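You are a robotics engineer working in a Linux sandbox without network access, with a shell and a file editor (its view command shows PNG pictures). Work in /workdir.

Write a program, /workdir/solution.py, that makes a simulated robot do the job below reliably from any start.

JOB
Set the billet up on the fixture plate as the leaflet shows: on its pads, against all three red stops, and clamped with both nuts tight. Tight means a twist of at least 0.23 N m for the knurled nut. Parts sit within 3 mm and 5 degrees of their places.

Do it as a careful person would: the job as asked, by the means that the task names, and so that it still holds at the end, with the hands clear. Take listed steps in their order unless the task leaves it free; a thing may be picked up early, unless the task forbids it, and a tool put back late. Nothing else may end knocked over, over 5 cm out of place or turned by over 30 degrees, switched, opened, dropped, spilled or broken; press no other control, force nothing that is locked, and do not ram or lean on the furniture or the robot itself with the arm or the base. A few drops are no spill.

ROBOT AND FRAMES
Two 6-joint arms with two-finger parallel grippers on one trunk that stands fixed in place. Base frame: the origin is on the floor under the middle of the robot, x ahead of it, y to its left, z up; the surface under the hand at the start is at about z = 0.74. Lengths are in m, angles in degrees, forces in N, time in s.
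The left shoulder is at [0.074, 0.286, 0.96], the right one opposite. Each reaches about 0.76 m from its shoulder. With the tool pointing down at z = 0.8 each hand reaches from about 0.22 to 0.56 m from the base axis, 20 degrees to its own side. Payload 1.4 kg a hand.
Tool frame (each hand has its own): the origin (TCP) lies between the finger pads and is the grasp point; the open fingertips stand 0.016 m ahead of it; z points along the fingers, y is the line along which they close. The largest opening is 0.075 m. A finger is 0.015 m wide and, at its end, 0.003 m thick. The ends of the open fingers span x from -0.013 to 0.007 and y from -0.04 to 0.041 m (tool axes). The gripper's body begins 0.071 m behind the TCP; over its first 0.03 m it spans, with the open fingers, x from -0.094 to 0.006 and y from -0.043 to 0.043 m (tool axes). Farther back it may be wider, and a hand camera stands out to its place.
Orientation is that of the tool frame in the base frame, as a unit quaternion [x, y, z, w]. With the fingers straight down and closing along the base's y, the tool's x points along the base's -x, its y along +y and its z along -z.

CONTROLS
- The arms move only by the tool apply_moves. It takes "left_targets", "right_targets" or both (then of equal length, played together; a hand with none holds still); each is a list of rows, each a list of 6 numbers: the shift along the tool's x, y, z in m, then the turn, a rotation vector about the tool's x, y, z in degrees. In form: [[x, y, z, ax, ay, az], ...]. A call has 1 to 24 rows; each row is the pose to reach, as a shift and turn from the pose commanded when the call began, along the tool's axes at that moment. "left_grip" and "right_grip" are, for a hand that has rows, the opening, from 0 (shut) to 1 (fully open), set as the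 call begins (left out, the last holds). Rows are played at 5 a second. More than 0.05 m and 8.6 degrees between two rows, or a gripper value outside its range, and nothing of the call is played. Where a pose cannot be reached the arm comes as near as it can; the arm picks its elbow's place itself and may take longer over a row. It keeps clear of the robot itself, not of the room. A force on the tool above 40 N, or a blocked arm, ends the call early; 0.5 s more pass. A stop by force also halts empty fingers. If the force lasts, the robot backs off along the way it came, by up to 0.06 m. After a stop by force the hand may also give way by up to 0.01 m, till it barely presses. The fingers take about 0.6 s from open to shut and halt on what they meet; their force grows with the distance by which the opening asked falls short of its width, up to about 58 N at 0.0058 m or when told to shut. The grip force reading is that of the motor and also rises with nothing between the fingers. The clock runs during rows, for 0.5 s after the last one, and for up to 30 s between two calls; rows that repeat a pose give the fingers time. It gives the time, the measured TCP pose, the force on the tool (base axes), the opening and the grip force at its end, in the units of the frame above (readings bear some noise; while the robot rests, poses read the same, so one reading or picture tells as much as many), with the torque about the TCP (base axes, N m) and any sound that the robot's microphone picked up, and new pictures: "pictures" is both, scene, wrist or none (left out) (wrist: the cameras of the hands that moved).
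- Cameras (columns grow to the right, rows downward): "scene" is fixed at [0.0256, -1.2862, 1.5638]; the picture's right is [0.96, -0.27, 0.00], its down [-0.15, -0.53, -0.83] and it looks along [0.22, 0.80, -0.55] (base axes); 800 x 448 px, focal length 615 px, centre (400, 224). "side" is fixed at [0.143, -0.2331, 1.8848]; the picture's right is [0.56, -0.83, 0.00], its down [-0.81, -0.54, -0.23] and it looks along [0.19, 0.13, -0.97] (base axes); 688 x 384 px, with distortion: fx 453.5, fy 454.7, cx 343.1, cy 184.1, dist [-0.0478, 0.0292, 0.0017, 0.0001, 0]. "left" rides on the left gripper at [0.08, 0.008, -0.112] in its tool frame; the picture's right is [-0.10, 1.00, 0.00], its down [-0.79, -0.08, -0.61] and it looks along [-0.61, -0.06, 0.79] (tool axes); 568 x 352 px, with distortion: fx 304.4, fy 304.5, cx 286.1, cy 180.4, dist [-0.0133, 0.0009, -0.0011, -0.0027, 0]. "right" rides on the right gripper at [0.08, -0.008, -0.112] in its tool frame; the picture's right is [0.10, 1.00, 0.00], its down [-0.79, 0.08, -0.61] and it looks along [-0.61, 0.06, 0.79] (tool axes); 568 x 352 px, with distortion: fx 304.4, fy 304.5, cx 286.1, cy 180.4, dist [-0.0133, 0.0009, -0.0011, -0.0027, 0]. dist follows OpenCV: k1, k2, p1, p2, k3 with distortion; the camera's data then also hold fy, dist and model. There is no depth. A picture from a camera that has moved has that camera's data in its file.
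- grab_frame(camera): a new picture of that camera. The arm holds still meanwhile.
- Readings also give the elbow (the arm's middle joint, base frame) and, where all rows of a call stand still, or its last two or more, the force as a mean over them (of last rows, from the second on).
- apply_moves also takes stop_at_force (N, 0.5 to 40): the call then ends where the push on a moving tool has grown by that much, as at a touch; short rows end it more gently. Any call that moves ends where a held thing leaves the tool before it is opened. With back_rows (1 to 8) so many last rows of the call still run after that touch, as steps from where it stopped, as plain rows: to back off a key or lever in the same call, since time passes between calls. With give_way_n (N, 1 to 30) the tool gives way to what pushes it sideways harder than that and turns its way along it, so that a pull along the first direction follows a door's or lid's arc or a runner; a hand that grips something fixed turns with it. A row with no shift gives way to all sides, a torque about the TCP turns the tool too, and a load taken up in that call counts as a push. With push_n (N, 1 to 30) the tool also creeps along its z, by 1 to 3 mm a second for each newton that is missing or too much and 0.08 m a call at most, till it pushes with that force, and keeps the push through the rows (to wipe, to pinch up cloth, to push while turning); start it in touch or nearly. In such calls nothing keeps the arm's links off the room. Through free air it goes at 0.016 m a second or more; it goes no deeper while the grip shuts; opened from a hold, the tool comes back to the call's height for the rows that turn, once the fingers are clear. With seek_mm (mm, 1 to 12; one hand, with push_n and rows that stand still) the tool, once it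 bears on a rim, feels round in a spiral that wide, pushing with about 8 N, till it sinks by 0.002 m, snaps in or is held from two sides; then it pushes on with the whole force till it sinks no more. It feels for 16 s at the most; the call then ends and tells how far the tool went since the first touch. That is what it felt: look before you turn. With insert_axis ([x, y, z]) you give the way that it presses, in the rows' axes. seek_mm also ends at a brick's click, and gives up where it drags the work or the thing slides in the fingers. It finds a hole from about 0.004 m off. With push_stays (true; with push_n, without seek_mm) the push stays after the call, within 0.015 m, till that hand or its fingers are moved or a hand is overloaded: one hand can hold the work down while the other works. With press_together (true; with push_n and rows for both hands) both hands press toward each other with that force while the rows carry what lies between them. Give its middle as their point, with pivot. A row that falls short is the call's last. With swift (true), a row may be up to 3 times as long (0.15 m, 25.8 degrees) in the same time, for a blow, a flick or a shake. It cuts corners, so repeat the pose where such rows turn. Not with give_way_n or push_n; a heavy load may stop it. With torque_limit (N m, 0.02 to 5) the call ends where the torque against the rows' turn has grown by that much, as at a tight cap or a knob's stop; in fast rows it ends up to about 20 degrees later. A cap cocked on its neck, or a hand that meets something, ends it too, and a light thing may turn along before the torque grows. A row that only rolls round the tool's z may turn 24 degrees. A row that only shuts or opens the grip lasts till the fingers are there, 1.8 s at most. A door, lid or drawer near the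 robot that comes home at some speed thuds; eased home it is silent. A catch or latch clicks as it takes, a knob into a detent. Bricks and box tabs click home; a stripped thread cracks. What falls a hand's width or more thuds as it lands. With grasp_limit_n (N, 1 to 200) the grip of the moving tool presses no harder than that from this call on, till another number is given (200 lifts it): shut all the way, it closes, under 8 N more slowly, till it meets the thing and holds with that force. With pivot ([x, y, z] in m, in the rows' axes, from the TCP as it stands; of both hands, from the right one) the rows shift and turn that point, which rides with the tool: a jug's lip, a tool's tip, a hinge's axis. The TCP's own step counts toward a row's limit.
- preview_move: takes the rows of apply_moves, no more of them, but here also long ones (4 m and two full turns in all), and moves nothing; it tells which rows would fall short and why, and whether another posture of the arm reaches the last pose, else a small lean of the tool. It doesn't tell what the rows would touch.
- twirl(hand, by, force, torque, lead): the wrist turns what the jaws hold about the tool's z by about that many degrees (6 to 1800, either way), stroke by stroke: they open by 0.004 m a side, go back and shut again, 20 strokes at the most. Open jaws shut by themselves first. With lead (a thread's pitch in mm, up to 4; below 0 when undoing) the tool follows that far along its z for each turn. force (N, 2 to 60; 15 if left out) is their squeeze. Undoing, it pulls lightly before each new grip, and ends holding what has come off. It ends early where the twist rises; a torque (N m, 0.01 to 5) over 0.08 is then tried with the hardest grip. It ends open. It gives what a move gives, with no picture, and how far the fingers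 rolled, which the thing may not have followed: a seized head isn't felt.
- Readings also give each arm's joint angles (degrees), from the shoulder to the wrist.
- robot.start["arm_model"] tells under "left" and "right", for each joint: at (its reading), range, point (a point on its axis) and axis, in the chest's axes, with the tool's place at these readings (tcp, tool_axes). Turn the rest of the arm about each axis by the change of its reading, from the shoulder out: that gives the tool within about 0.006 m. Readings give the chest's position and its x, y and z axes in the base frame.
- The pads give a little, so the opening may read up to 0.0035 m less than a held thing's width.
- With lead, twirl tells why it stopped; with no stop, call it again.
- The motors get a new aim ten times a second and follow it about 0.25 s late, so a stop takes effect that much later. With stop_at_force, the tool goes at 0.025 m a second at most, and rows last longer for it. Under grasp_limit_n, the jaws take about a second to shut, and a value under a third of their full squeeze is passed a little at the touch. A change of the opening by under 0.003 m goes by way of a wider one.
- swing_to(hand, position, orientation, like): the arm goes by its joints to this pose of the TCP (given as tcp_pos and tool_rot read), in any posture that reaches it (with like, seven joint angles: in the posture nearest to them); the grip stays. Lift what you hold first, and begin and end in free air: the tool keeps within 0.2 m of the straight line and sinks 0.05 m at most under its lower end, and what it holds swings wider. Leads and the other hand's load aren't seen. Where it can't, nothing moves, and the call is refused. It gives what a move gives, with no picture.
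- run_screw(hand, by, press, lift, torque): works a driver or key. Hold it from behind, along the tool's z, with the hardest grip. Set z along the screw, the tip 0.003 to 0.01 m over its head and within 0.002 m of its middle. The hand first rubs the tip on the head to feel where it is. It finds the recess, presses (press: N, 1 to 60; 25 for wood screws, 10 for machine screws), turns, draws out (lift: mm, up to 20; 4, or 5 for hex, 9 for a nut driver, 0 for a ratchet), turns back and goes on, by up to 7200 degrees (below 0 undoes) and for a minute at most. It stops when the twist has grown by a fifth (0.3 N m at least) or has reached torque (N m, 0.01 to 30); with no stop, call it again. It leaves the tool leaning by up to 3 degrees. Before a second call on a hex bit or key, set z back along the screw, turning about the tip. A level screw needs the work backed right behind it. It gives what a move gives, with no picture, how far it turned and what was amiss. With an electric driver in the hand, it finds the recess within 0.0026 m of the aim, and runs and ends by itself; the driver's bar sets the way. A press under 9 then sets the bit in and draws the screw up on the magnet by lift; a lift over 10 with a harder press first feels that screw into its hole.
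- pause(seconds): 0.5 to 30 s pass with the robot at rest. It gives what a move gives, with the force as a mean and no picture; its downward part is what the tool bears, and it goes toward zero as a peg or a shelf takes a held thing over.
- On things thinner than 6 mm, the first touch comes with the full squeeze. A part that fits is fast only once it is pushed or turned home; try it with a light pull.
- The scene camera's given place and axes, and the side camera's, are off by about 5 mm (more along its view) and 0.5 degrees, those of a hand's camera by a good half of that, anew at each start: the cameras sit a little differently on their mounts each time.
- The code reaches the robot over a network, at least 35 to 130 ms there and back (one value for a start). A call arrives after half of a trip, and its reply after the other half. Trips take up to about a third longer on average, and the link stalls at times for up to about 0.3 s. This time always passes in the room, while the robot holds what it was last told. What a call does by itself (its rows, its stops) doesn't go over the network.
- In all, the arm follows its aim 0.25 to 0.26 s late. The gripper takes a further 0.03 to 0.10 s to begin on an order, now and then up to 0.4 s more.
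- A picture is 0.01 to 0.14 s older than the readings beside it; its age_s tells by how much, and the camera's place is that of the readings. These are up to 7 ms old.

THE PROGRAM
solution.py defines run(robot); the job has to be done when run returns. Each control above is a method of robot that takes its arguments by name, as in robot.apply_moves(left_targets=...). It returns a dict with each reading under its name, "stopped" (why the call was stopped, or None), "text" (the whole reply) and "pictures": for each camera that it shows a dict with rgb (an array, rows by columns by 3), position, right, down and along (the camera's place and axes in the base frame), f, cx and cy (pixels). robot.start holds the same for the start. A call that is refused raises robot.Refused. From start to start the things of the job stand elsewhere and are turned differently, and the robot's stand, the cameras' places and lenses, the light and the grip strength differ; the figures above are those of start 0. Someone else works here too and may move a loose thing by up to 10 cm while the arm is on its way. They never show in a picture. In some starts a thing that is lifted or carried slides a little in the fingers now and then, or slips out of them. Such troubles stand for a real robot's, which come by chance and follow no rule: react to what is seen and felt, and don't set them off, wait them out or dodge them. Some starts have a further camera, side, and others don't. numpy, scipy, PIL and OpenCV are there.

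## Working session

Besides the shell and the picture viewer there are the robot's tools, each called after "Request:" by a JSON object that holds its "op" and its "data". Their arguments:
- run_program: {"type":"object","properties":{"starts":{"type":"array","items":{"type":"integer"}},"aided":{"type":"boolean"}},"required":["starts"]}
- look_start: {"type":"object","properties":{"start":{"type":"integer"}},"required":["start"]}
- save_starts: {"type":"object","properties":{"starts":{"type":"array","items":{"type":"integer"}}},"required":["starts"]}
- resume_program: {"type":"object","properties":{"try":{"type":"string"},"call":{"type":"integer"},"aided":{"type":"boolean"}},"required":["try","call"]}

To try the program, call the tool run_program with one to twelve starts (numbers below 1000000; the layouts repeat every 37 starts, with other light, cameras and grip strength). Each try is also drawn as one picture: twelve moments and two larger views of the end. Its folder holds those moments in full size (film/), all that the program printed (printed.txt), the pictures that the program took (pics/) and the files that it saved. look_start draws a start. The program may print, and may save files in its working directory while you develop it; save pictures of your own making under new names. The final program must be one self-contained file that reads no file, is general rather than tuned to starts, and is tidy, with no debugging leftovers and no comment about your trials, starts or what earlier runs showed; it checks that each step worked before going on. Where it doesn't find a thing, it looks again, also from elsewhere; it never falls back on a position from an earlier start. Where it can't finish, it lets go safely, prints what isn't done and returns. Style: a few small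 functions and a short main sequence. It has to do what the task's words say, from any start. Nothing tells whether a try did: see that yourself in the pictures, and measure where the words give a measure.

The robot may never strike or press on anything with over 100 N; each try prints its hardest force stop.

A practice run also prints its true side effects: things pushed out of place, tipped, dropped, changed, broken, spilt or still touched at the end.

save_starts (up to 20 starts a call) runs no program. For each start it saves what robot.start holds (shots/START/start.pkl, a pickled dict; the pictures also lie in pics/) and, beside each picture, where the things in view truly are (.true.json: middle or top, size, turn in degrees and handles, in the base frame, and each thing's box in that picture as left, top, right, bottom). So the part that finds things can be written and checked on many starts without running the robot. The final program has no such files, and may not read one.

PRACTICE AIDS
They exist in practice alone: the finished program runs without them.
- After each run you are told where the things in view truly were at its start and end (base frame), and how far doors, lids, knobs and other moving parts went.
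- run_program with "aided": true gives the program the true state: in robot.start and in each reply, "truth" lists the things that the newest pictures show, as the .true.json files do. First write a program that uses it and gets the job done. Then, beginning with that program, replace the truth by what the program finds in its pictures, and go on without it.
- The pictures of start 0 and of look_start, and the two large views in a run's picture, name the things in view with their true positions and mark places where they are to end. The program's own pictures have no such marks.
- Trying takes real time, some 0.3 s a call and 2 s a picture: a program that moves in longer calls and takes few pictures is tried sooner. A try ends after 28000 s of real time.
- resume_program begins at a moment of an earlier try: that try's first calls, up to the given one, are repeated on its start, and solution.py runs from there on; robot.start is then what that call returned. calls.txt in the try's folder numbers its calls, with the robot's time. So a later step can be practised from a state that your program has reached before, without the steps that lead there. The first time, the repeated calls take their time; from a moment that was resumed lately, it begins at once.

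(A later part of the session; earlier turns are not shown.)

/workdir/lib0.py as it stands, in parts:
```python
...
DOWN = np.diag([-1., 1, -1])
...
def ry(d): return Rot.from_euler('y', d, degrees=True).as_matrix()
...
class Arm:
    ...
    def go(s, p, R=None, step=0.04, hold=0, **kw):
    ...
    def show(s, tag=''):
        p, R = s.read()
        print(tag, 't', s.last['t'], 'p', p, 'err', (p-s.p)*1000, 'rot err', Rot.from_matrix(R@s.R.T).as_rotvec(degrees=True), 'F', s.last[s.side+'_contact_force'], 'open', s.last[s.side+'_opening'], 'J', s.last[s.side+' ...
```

View /workdir/tmp/a.png

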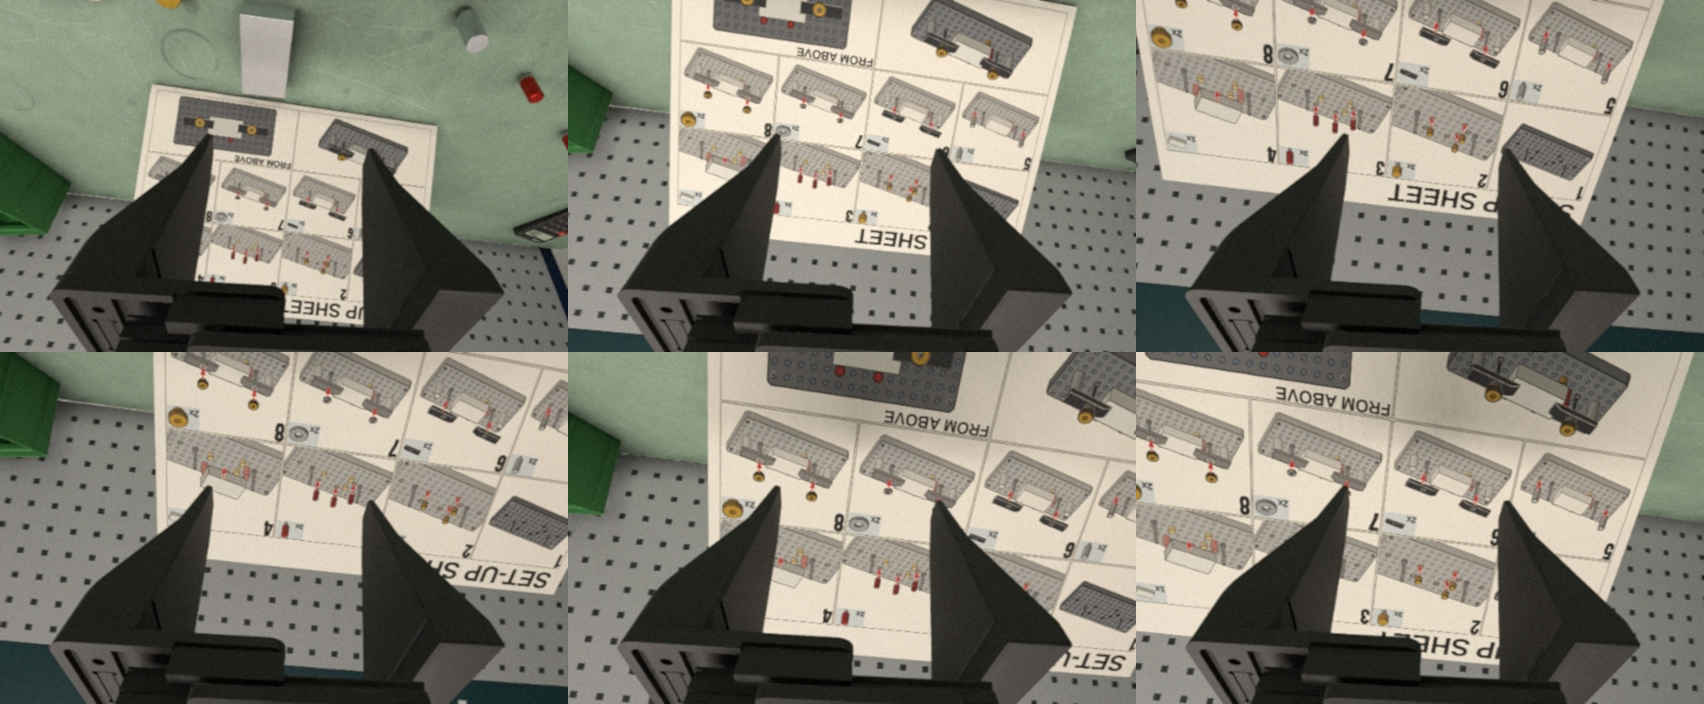

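View /workdir/runs/004_start0/film.png

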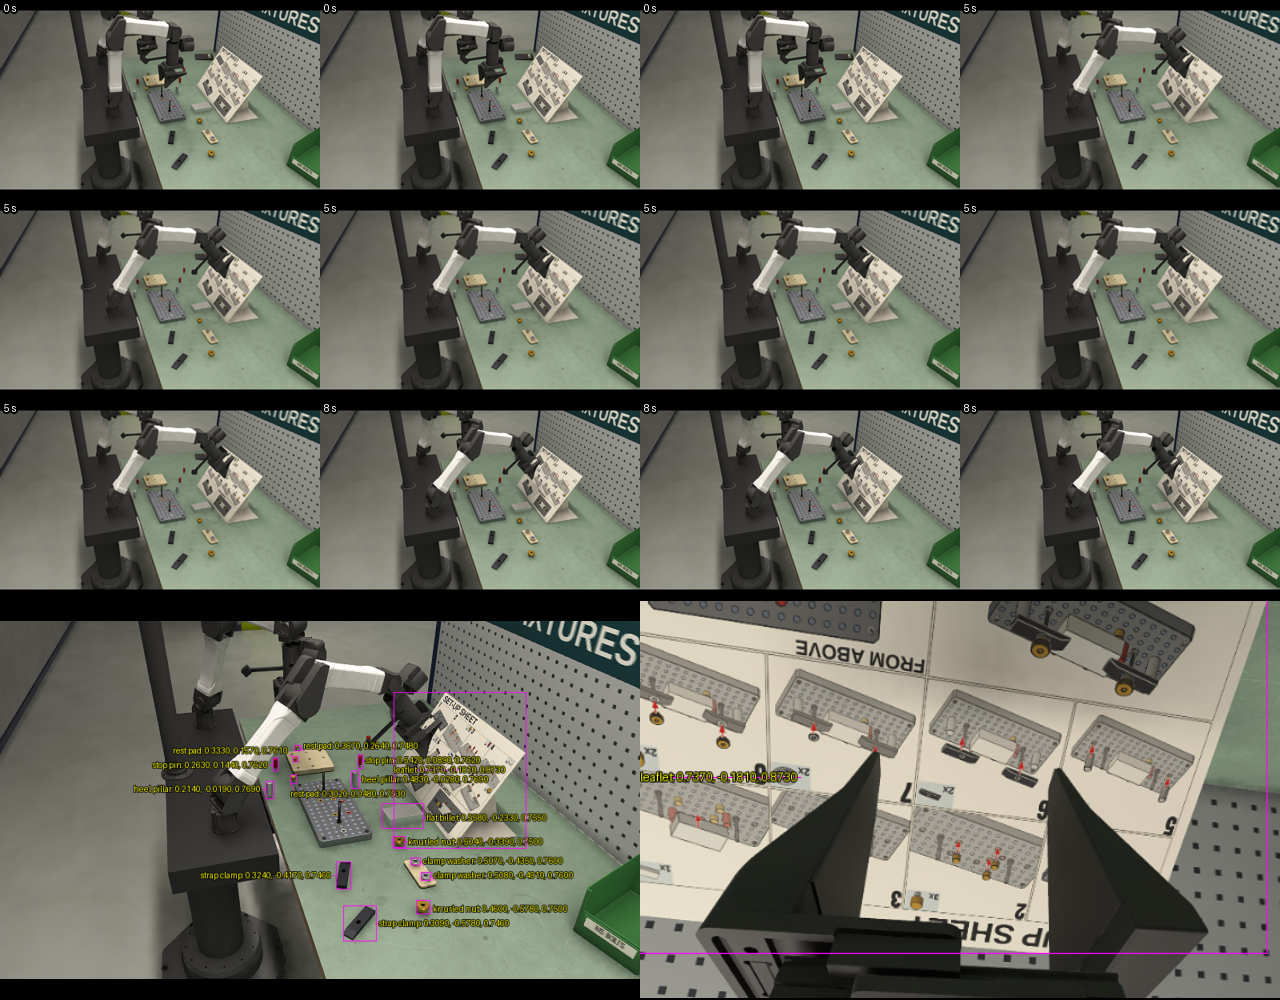

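```bash
cd /workdir; cat lib0.py > solution.py; cat >> solution.py <<'EOF'
def run(robot):
    R = Arm(robot, 'right')
    L = Arm(robot, 'left')
    L.go([0.3,0.3,1.0])
    R.go([0.5,-0.28,0.95], ry(-20)@DOWN)
    for p, pitch in (([0.665,-0.28,0.85], -30), ([0.665,-0.10,0.85], -30), ([0.70,-0.10,0.91], -45), ([0.70,-0.19,0.91], -45), ([0.70,-0.28,0.91], -45),
                     ([0.73,-0.28,0.97], -50),([0.73,-0.19,0.97], -50),([0.73,-0.10,0.97], -50)):
        r = R.go(p, ry(pitch) @ DOWN, pictures='wrist')
        R.show()
    R.go([0.5,-0.2,0.95], DOWN)
    for p in ([0.40,-0.13,0.88],[0.42,-0.08,0.85],[0.42,-0.2,0.85], [0.36,-0.417,0.79],[0.53,-0.46,0.80],[0.53,-0.34,0.79]):
        r = R.go(p, DOWN, pictures='wrist')
        R.show()
        print([ (t['name'],t['centre'],t['size'],t['yaw'],t['foot_top_z']) for t in r['truth'] if t['name'] not in ('rest pad','stop pin','heel pillar')])
    for p,pitch in (([0.38,0.264,0.79],0),([0.35,0.157,0.81],0),([0.30,0.048,0.80],0),([0.48,-0.028,0.83],-20),([0.54,0.089,0.82],-20)):
        r = L.go(p, ry(pitch)@DOWN, pictures='wrist')
        L.show()
    print(r['truth'])
EOF
```

```text
(no output)
```

Request:
{"op": "run_program", "data": {"starts": [0], "aided": true}}

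```text
start 0: the program ran to its end; ended at 31 s after 22 calls; force stops 0; side effects: fx nut1 is still touched; picture: runs/005_start0/film.png
truly, at the start (base frame, m): rest pad middle [0.367, 0.264, 0.748], turned -175.0 degrees; rest pad middle [0.333, 0.157, 0.761], turned -91.0 degrees; rest pad middle [0.302, 0.048, 0.753], turned 120.0 degrees; stop pin middle [0.263, 0.144, 0.762], turned -88.0 degrees; stop pin middle [0.542, 0.089, 0.762], turned 56.0 degrees; stop pin middle [0.62, 0.221, 0.762], turned -27.0 degrees; heel pillar middle [0.483, -0.028, 0.769], turned -129.0 degrees; heel pillar middle [0.214, -0.019, 0.769], turned 44.0 degrees; flat billet middle [0.558, -0.233, 0.755], turned 1.0 degrees; strap clamp middle [0.324, -0.417, 0.746], turned -114.0 degrees; clamp washer middle [0.507, -0.435, 0.76], turned -89.0 degrees; strap clamp middle [0.309, -0.578, 0.746], turned 39.0 degrees; clamp washer middle [0.508, -0.491, 0.76], turned -89.0 degrees; knurled nut middle [0.504, -0.339, 0.75], turned -50.0 degrees; knurled nut middle [0.46, -0.578, 0.75], turned 76.0 degrees; locator rack middle [0.383, 0.156, 0.75], turned -91.0 degrees
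truly, at the end (base frame, m): rest pad middle [0.302, 0.048, 0.753], turned 120.0 degrees; stop pin middle [0.263, 0.144, 0.762], turned -88.0 degrees; stop pin middle [0.542, 0.089, 0.762], turned 56.0 degrees; stop pin middle [0.62, 0.221, 0.762], turned -27.0 degrees; heel pillar middle [0.483, -0.028, 0.769], turned -129.0 degrees; heel pillar middle [0.214, -0.019, 0.769], turned 44.0 degrees; flat billet middle [0.558, -0.233, 0.755], turned 1.0 degrees; strap clamp middle [0.324, -0.417, 0.746], turned -114.0 degrees; clamp washer middle [0.507, -0.435, 0.76], turned -89.0 degrees; strap clamp middle [0.307, -0.585, 0.746], turned 37.0 degrees; clamp washer middle [0.508, -0.491, 0.76], turned -89.0 degrees; knurled nut middle [0.504, -0.339, 0.75], turned -50.0 degrees; knurled nut middle [0.474, -0.532, 0.75], turned 41.0 degrees; washer stand middle [0.507, -0.463, 0.751], turned -89.0 degrees; locator rack middle [0.383, 0.156, 0.75], turned -91.0 degrees; leaflet middle [0.737, -0.181, 0.873], turned -91.0 degrees
.0] open 0.075 J [39.1, 59.6, 0.0, 48.6, 55.8, 101.9, 37.3] None
 t 31.0 p [0.5381 0.0881 0.8177] err [-1.9 -0.9 -2.3] rot err [ 0.2457  0.4157 -0.0731] F [5.0, -3.0, -0.5] open 0.075 J [24.6, 56.3, 0.0, 58.3, 47.6, 98.1, 23.3] None
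[{'name': 'rest pad', 'centre': [0.367, 0.264, 0.748], 'size': [0.016, 0.016, 0.027], 'yaw': -175.0, 'tilt': 90, 'foot_top_z': [0.737, 0.759]}, {'name': 'rest pad', 'centre': [0.333, 0.157, 0.761], 'size': [0.016, 0.016, 0.027], 'yaw': -91.0, 'tilt': 0, 'foot_top_z': [0.747, 0.774]}, {'name': 'rest pad', 'centre': [0.302, 0.048, 0.753], 'size': [0.016, 0.016, 0.027], 'yaw': 120.0, 'tilt': 0, 'foot_top_z': [0.74, 0.767]}, {'name': 'stop pin', 'centre': [0.263, 0.144, 0.762], 'size': [0.016, 0.016, 0.045], 'yaw': -88.0, 'tilt': 0, 'foot_top_z': [0.74, 0.785]}, {'name': 'stop pin', 'centre': [0.542, 0.089, 0.762], 'size': [0.016, 0.016, 0.045], 'yaw': 56.0, 'tilt': 0, 'foot_top_z': [0.74, 0.785]}, {'name': 'stop pin', 'centre': [0.62, 0.221, 0.762], 'size': [0.016, 0.016, 0.045], 'yaw': -27.0, 'tilt': 0, 'foot_top_z': [0.74, 0.785]}, {'name': 'heel pillar', 'centre': [0.483, -0.028, 0.769], 'size': [0.02, 0.02, 0.057], 'yaw': -129.0, 'tilt': 0, 'foot_top_z': [0.74, 0.797]}, {'name': 'heel pillar', 'centre': [0.214, -0.019, 0.769], 'size': [0.02, 0.02, 0.057], 'yaw': 44.0, 'tilt': 0, 'foot_top_z': [0.74, 0.797]}, {'name': 'flat billet', 'centre': [0.558, -0.233, 0.755], 'size': [0.104, 0.056, 0.03], 'yaw': 1.0, 'tilt': 0, 'foot_top_z': [0.74, 0.77]}, {'name': 'strap clamp', 'centre': [0.324, -0.417, 0.746], 'size': [0.094, 0.026, 0.012], 'yaw': -114.0, 'tilt': 0, 'foot_top_z': [0.74, 0.752]}, {'name': 'clamp washer', 'centre': [0.507, -0.435, 0.76], 'size': [0.024, 0.023, 0.005], 'yaw': -89.0, 'tilt': 0, 'foot_top_z': [0.758, 0.763]}, {'name': 'strap clamp', 'centre': [0.307, -0.585, 0.746], 'size': [0.094, 0.026, 0.012], 'yaw': 37.0, 'tilt': 0, 'foot_top_z': [0.74, 0.752]}, {'name': 'clamp washer', 'centre': [0.508, -0.491, 0.76], 'size': [0.024, 0.023, 0.005], 'yaw': -89.0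, 'tilt': 0, 'foot_top_z': [0.758, 0.763]}, {'name': 'knurled nut', 'centre': [0.504, -0.339, 0.75], 'size': [0.03, 0.029, 0.02], 'yaw': -50.0, 'tilt': 0, 'foot_top_z': [0.74, 0.76]}, {'name': 'knurled nut', 'centre': [0.474, -0.532, 0.75], 'size': [0.03, 0.029, 0.02], 'yaw': 41.0, 'tilt': 0, 'foot_top_z': [0.74, 0.76]}, {'name': 'washer stand', 'centre': [0.507, -0.463, 0.751], 'size': [0.1, 0.044, 0.023], 'yaw': -89.0, 'tilt': 0, 'foot_top_z': [0.74, 0.763]}]
```

```bash
cd /workdir; grep -v '^\[' runs/005_start0/printed.txt | cut -c1-220; ls runs/005_start0/pics | grep png; python3 -c "
import cv2,glob,numpy as np
fs=sorted(glob.glob('runs/005_start0/pics/*.png'))[4:]
ims=[cv2.resize(cv2.imread(f)[::-1,::-1][100:],None,fx=1.7,fy=1.7,interpolation=cv2.INTER_CUBIC) for f in fs]
cv2.imwrite('tmp/a.png',np.vstack([np.hstack(ims[i:i+2]) for i in (0,2,4,6)]))
ims=[cv2.imread(f) for f in fs[8:]]
ims+= [ims[0]*0]*(12-len(ims))
cv2.imwrite('tmp/b.png',np.vstack([np.hstack(ims[i:i+3]) for i in (0,3,6,9)]))
"
```

```text
 t 5.5 p [ 0.6639 -0.2794  0.8451] err [-1.1  0.6 -4.9] rot err [-0.081  -0.0178 -0.1403] F [4.5, 0.4, -1.0] open 0.075 J [2.1, 73.7, 0.0, 20.7, 55.6, 91.2, 2.0] None
 t 6.3 p [ 0.6651 -0.2581  0.8533] err [   0.1 -158.1    3.3] rot err [ 0.0297 -0.7415 -0.1107] F [-0.5, -0.8, -0.1] open 0.075 J [4.3, 75.1, 0.0, 16.1, 58.0, 92.3, 3.8] None
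 t 7.3 p [ 0.7003 -0.2584  0.915 ] err [   0.3 -158.4    5. ] rot err [ 0.2813 -0.7952 -0.3797] F [7.4, 1.2, 1.5] open 0.075 J [4.3, 60.3, 0.0, 38.1, 35.9, 93.1, 3.4] None
 t 8.5 p [ 0.6998 -0.3463  0.9138] err [  -0.2 -156.3    3.8] rot err [-0.0182 -0.6451 -0.2555] F [3.6, 0.5, 0.1] open 0.075 J [-4.8, 60.5, 0.0, 38.0, 36.1, 86.8, -3.2] None
 t 9.7 p [ 0.6968 -0.4355  0.9108] err [  -3.2 -155.5    0.8] rot err [-0.062  -0.5395 -0.1497] F [-1.8, 1.4, 1.1] open 0.075 J [-13.8, 71.7, 0.0, 16.3, 47.3, 80.4, -9.7] None
 t 10.5 p [ 0.6967 -0.4369  0.9121] err [ -33.3 -156.9  -57.9] rot err [-0.1663  4.4605 -0.457 ] F [-0.1, -0.7, 0.6] open 0.075 J [-13.9, 71.8, 0.0, 15.9, 47.5, 80.5, -9.6] None
 t 11.8 p [ 0.6952 -0.3476  0.9056] err [ -34.8 -157.6  -64.4] rot err [0.     4.9718 0.    ] F [4.8, -0.3, 1.1] open 0.075 J [-5.0, 59.1, 0.0, 42.0, 34.0, 86.4, -3.5] None
 t 13.0 p [ 0.696  -0.259   0.9085] err [ -34.  -159.   -61.5] rot err [-0.0484  4.7162  0.1039] F [-7.3, -1.0, -1.0] open 0.075 J [4.3, 58.7, 0.0, 42.3, 33.7, 93.0, 2.9] None
 t 16.4 p [ 0.3621 -0.2872  0.8446] err [ -37.9 -157.2  -35.4] rot err [ 0.      4.5858 -0.2293] F [3.9, 0.2, -1.0] open 0.075 J [2.0, 27.2, 0.0, 103.5, 53.9, 89.8, 2.2] None
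 t 17.4 p [ 0.3675 -0.2696  0.8416] err [ -52.5 -189.6   -8.4] rot err [-5.5066  6.5391  0.9178] F [-3.7, -11.2, 14.7] open 0.0741 J [7.2, 31.1, 0.0, 99.0, 57.1, 94.7, 6.6] None
 t 18.6 p [ 0.3725 -0.3547  0.8134] err [ -47.5 -154.7  -36.6] rot err [-0.6877  5.7305 -0.1146] F [0.9, 0.1, -0.9] open 0.075 J [-8.1, 34.1, 0.0, 100.8, 50.6, 91.5, -7.8] None
 t 20.6 p [ 0.3138 -0.572   0.7604] err [ -46.2 -155.   -29.6] rot err [ 0.2293  4.5858 -0.1146] F [-2.5, 2.7, 0.7] open 0.075 J [-41.2, 46.5, 0.0, 92.3, 44.7, 92.9, -41.1] None
 t 22.0 p [ 0.4374 -0.6069  0.7592] err [ -92.6 -146.9  -40.8] rot err [-0.4586  4.2422  0.    ] F [-2.5, 1.0, 1.9] open 0.075 J [-35.2, 84.3, 0.0, 17.2, 81.7, 92.8, -35.1] None
 t 23.5 p [ 0.4488 -0.5147  0.7602] err [ -81.2 -174.7  -29.8] rot err [-5.5014  1.2607 -0.5731] F [2.8, -6.1, 4.7] open 0.0747 J [-24.5, 58.8, 0.0, 67.7, 52.3, 95.5, -24.1] None
 t 25.3 p [0.3787 0.266  0.7915] err [-1.3  2.   1.5] rot err [0.1146 0.     0.2292] F [-0.1, 0.6, 0.4] open 0.075 J [5.4, 32.6, 0.0, 107.9, 39.6, 90.1, 5.6] None
 t 26.5 p [0.3487 0.158  0.8053] err [-1.3  1.  -4.7] rot err [-0.1146  0.4584  0.1146] F [-1.7, 0.5, -0.3] open 0.075 J [23.0, 30.7, 0.0, 107.2, 42.5, 89.8, 23.1] None
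 t 27.9 p [0.3009 0.0482 0.8007] err [0.9 0.2 0.7] rot err [-0.573  0.     0.   ] F [-1.4, 2.0, -0.4] open 0.075 J [41.2, 34.0, 0.0, 103.0, 42.7, 89.5, 41.3] None
 t 29.6 p [ 0.4789 -0.0295  0.8316] err [-1.1 -1.5  1.6] rot err [-0.5642  0.077  -0.0995] F [-6.9, 5.1, -1.0] open 0.075 J [39.1, 59.6, 0.0, 48.6, 55.8, 101.9, 37.3] None
 t 31.0 p [0.5381 0.0881 0.8177] err [-1.9 -0.9 -2.3] rot err [ 0.2457  0.4157 -0.0731] F [5.0, -3.0, -0.5] open 0.075 J [24.6, 56.3, 0.0, 58.3, 47.6, 98.1, 23.3] None
000_left.png
000_right.png
000_scene.png
000_side.png
003_right.png
005_right.png
006_right.png
007_right.png
008_right.png
009_right.png
011_right.png
012_right.png
014_right.png
016_right.png
017_right.png
018_right.png
019_right.png
021_right.png
022_left.png
023_left.png
024_left.png
026_left.png
027_left.png
```

View /workdir/tmp/a.png

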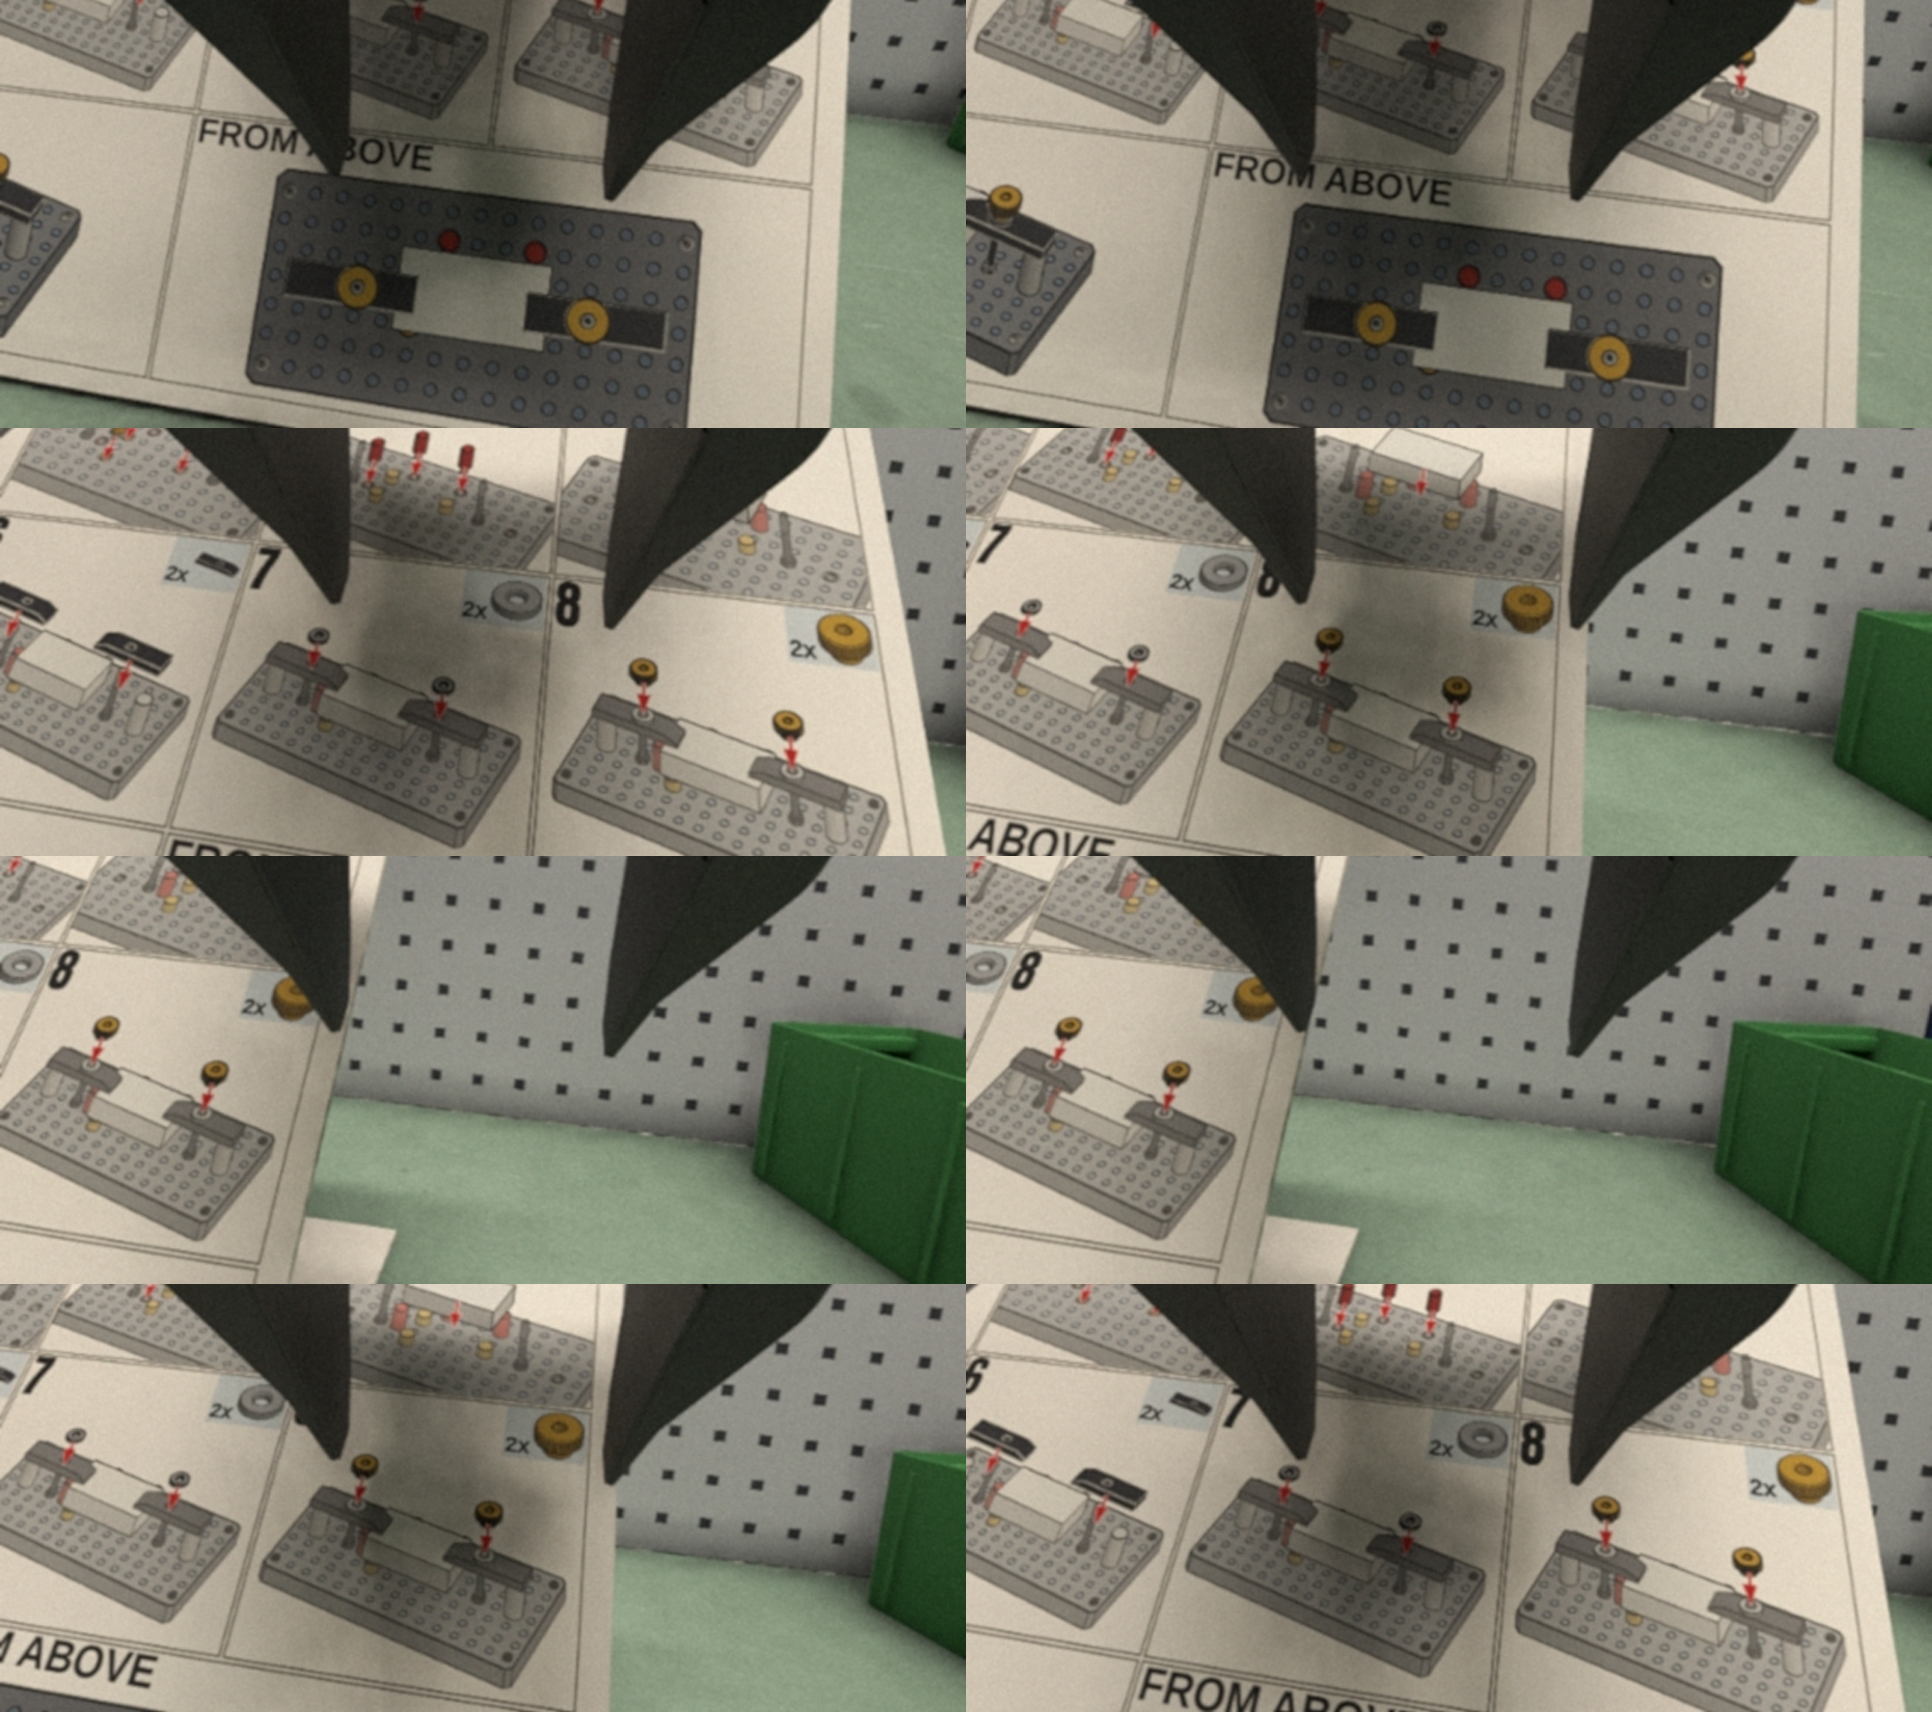

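View /workdir/tmp/b.png

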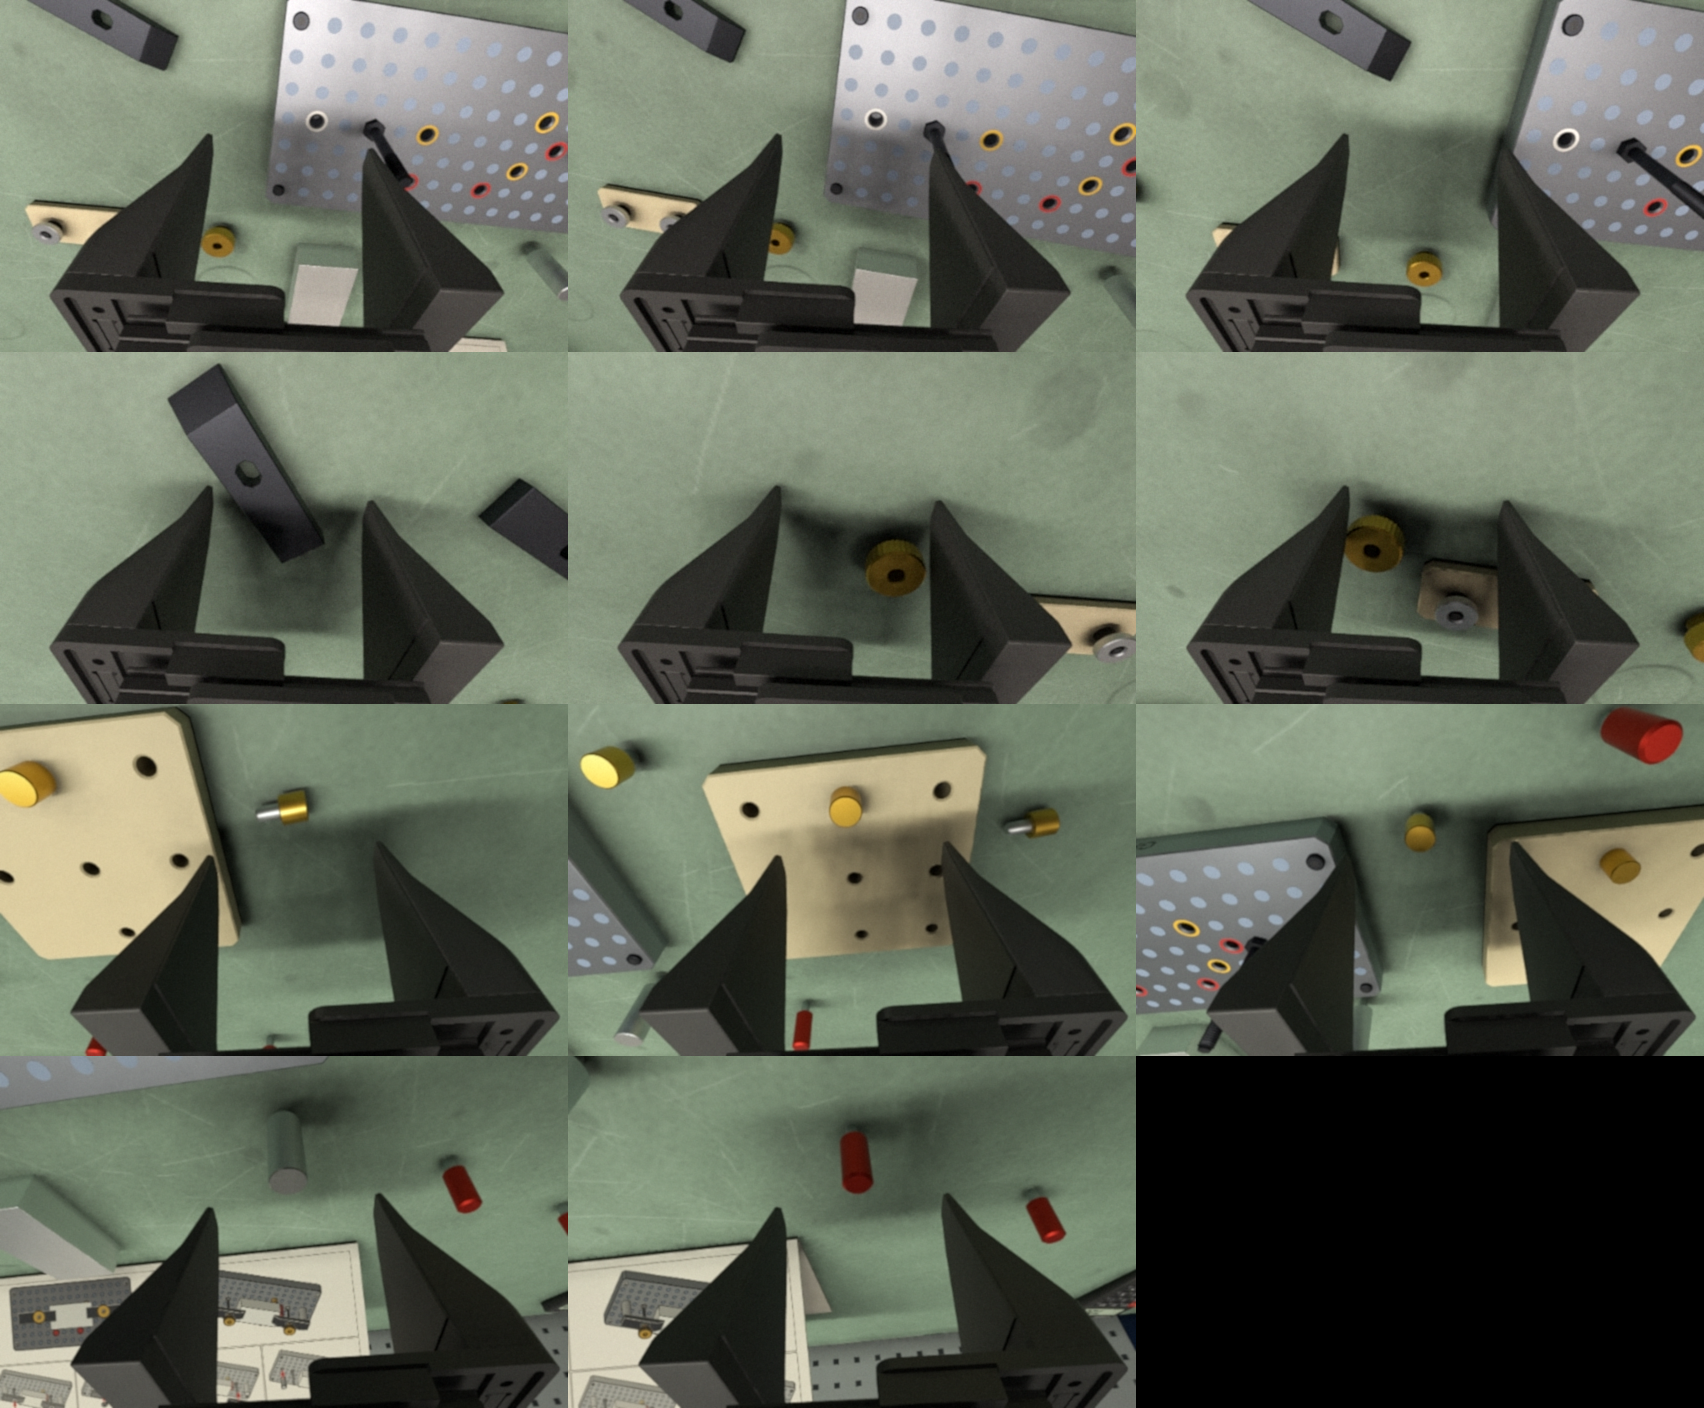

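```bash
cd /workdir; python3 -c "
import pickle,json,glob
import numpy as np
from collections import defaultdict
D=defaultdict(list)
for i in range(37):
    T=json.load(open(f'shots/{i}/pics/000_scene.true.json'))['things']
    for t in T:
        c=np.array(t['centre'][:2])
        dl,dr=np.linalg.norm(c-[.06,.3]),np.linalg.norm(c-[.06,-.3])
        D[t['name']].append((round(min(dl,dr),3),i,c.tolist()))
for k,v in D.items():
    v.sort()
    print(k,'min',v[:2],'\n   max',v[::-1][:9])
"
python3 -c "
import pickle,cv2,numpy as np
ims=[]
for i in range(6,37):
    s=pickle.load(open(f'shots/{i}/start.pkl','rb'))
    im=cv2.resize(s['pictures']['scene']['rgb'][:,:,::-1],(400,224),interpolation=cv2.INTER_AREA)
    cv2.putText(im,str(i),(5,20),0,.7,(0,255,255),2)
    ims.append(im)
ims.append(im*0)
cv2.imwrite(f'tmp/a.png',np.vstack([np.hstack(ims[j:j+4]) for j in range(0,32,4)]))
"
```

```text
rest pad min [(np.float64(0.146), 6, [0.186, 0.227]), (np.float64(0.179), 16, [0.239, 0.299])] 
   max [(np.float64(0.518), 28, [0.571, 0.215]), (np.float64(0.509), 21, [0.489, 0.026]), (np.float64(0.504), 33, [0.542, 0.152]), (np.float64(0.487), 20, [0.546, 0.323]), (np.float64(0.47), 36, [0.53, 0.321]), (np.float64(0.468), 13, [0.487, 0.109]), (np.float64(0.467), 28, [0.526, 0.267]), (np.float64(0.462), 28, [0.505, 0.177]), (np.float64(0.461), 29, [0.491, 0.137])]
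stop pin min [(np.float64(0.203), 30, [0.253, 0.362]), (np.float64(0.211), 16, [0.253, 0.214])] 
   max [(np.float64(0.657), 27, [0.699, -0.148]), (np.float64(0.649), 2, [0.663, 0.061]), (np.float64(0.632), 31, [0.657, 0.092]), (np.float64(0.61), 12, [0.67, 0.31]), (np.float64(0.596), 30, [0.647, 0.195]), (np.float64(0.592), 8, [0.608, 0.076]), (np.float64(0.59), 31, [0.629, 0.145]), (np.float64(0.586), 26, [0.591, -0.051]), (np.float64(0.584), 20, [0.591, -0.058])]
heel pillar min [(np.float64(0.153), 6, [0.207, 0.344]), (np.float64(0.189), 3, [0.237, 0.233])] 
   max [(np.float64(0.734), 23, [0.762, 0.086]), (np.float64(0.684), 27, [0.717, 0.109]), (np.float64(0.663), 10, [0.669, 0.039]), (np.float64(0.647), 8, [0.659, -0.056]), (np.float64(0.616), 11, [0.645, 0.107]), (np.float64(0.606), 26, [0.602, 0.03]), (np.float64(0.606), 20, [0.665, 0.333]), (np.float64(0.605), 24, [0.647, 0.154]), (np.float64(0.603), 22, [0.66, 0.241])]
flat billet min [(np.float64(0.414), 7, [0.469, -0.236]), (np.float64(0.433), 14, [0.493, -0.283])] 
   max [(np.float64(0.672), 28, [0.674, -0.026]), (np.float64(0.652), 31, [0.684, -0.111]), (np.float64(0.632), 23, [0.651, -0.076]), (np.float64(0.62), 12, [0.62, 0.034]), (np.float64(0.618), 22, [0.601, -0.002]), (np.float64(0.612), 9, [0.609, -0.029]), (np.float64(0.61), 11, [0.607, -0.031]), (np.float64(0.59), 24, [0.6, 0.062]), (np.float64(0.588), 8, [0.568, -0.003])]
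strap clamp min [(np.float64(0.178), 1, [0.237, -0.286]), (np.float64(0.201), 6, [0.261, -0.296])] 
   max [(np.float64(0.511), 27, [0.528, -0.506]), (np.float64(0.481), 23, [0.521, -0.439]), (np.float64(0.454), 28, [0.506, -0.383]), (np.float64(0.429), 31, [0.473, -0.416]), (np.float64(0.426), 11, [0.479, -0.375]), (np.float64(0.421), 29, [0.466, -0.41]), (np.float64(0.406), 30, [0.446, -0.173]), (np.float64(0.4), 2, [0.428, -0.456]), (np.float64(0.381), 31, [0.428, -0.2])]
clamp washer min [(np.float64(0.334), 21, [0.394, -0.312]), (np.float64(0.34), 21, [0.393, -0.368])] 
   max [(np.float64(0.637), 28, [0.697, -0.302]), (np.float64(0.607), 23, [0.664, -0.236]), (np.float64(0.606), 28, [0.664, -0.347]), (np.float64(0.602), 27, [0.659, -0.241]), (np.float64(0.6), 29, [0.66, -0.298]), (np.float64(0.597), 12, [0.656, -0.27]), (np.float64(0.596), 29, [0.653, -0.242]), (np.float64(0.594), 27, [0.654, -0.297]), (np.float64(0.593), 31, [0.653, -0.305])]
knurled nut min [(np.float64(0.233), 3, [0.292, -0.281]), (np.float64(0.254), 30, [0.313, -0.323])] 
   max [(np.float64(0.65), 2, [0.707, -0.367]), (np.float64(0.591), 36, [0.631, -0.148]), (np.float64(0.582), 28, [0.627, -0.431]), (np.float64(0.568), 29, [0.614, -0.425]), (np.float64(0.527), 1, [0.587, -0.284]), (np.float64(0.526), 27, [0.581, -0.37]), (np.float64(0.515), 13, [0.532, -0.093]), (np.float64(0.51), 31, [0.567, -0.244]), (np.float64(0.509), 12, [0.553, -0.173])]
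locator rack min [(np.float64(0.286), 6, [0.34, 0.24]), (np.float64(0.32), 7, [0.342, 0.148])] 
   max [(np.float64(0.501), 31, [0.559, 0.256]), (np.float64(0.492), 23, [0.54, 0.19]), (np.float64(0.445), 2, [0.503, 0.261]), (np.float64(0.444), 27, [0.49, 0.19]), (np.float64(0.439), 17, [0.484, 0.185]), (np.float64(0.434), 29, [0.49, 0.24]), (np.float64(0.42), 8, [0.474, 0.229]), (np.float64(0.418), 11, [0.478, 0.303]), (np.float64(0.404), 26, [0.456, 0.218])]
washer stand min [(np.float64(0.335), 21, [0.393, -0.34])] 
   max [(np.float64(0.335), 21, [0.393, -0.34])]
```

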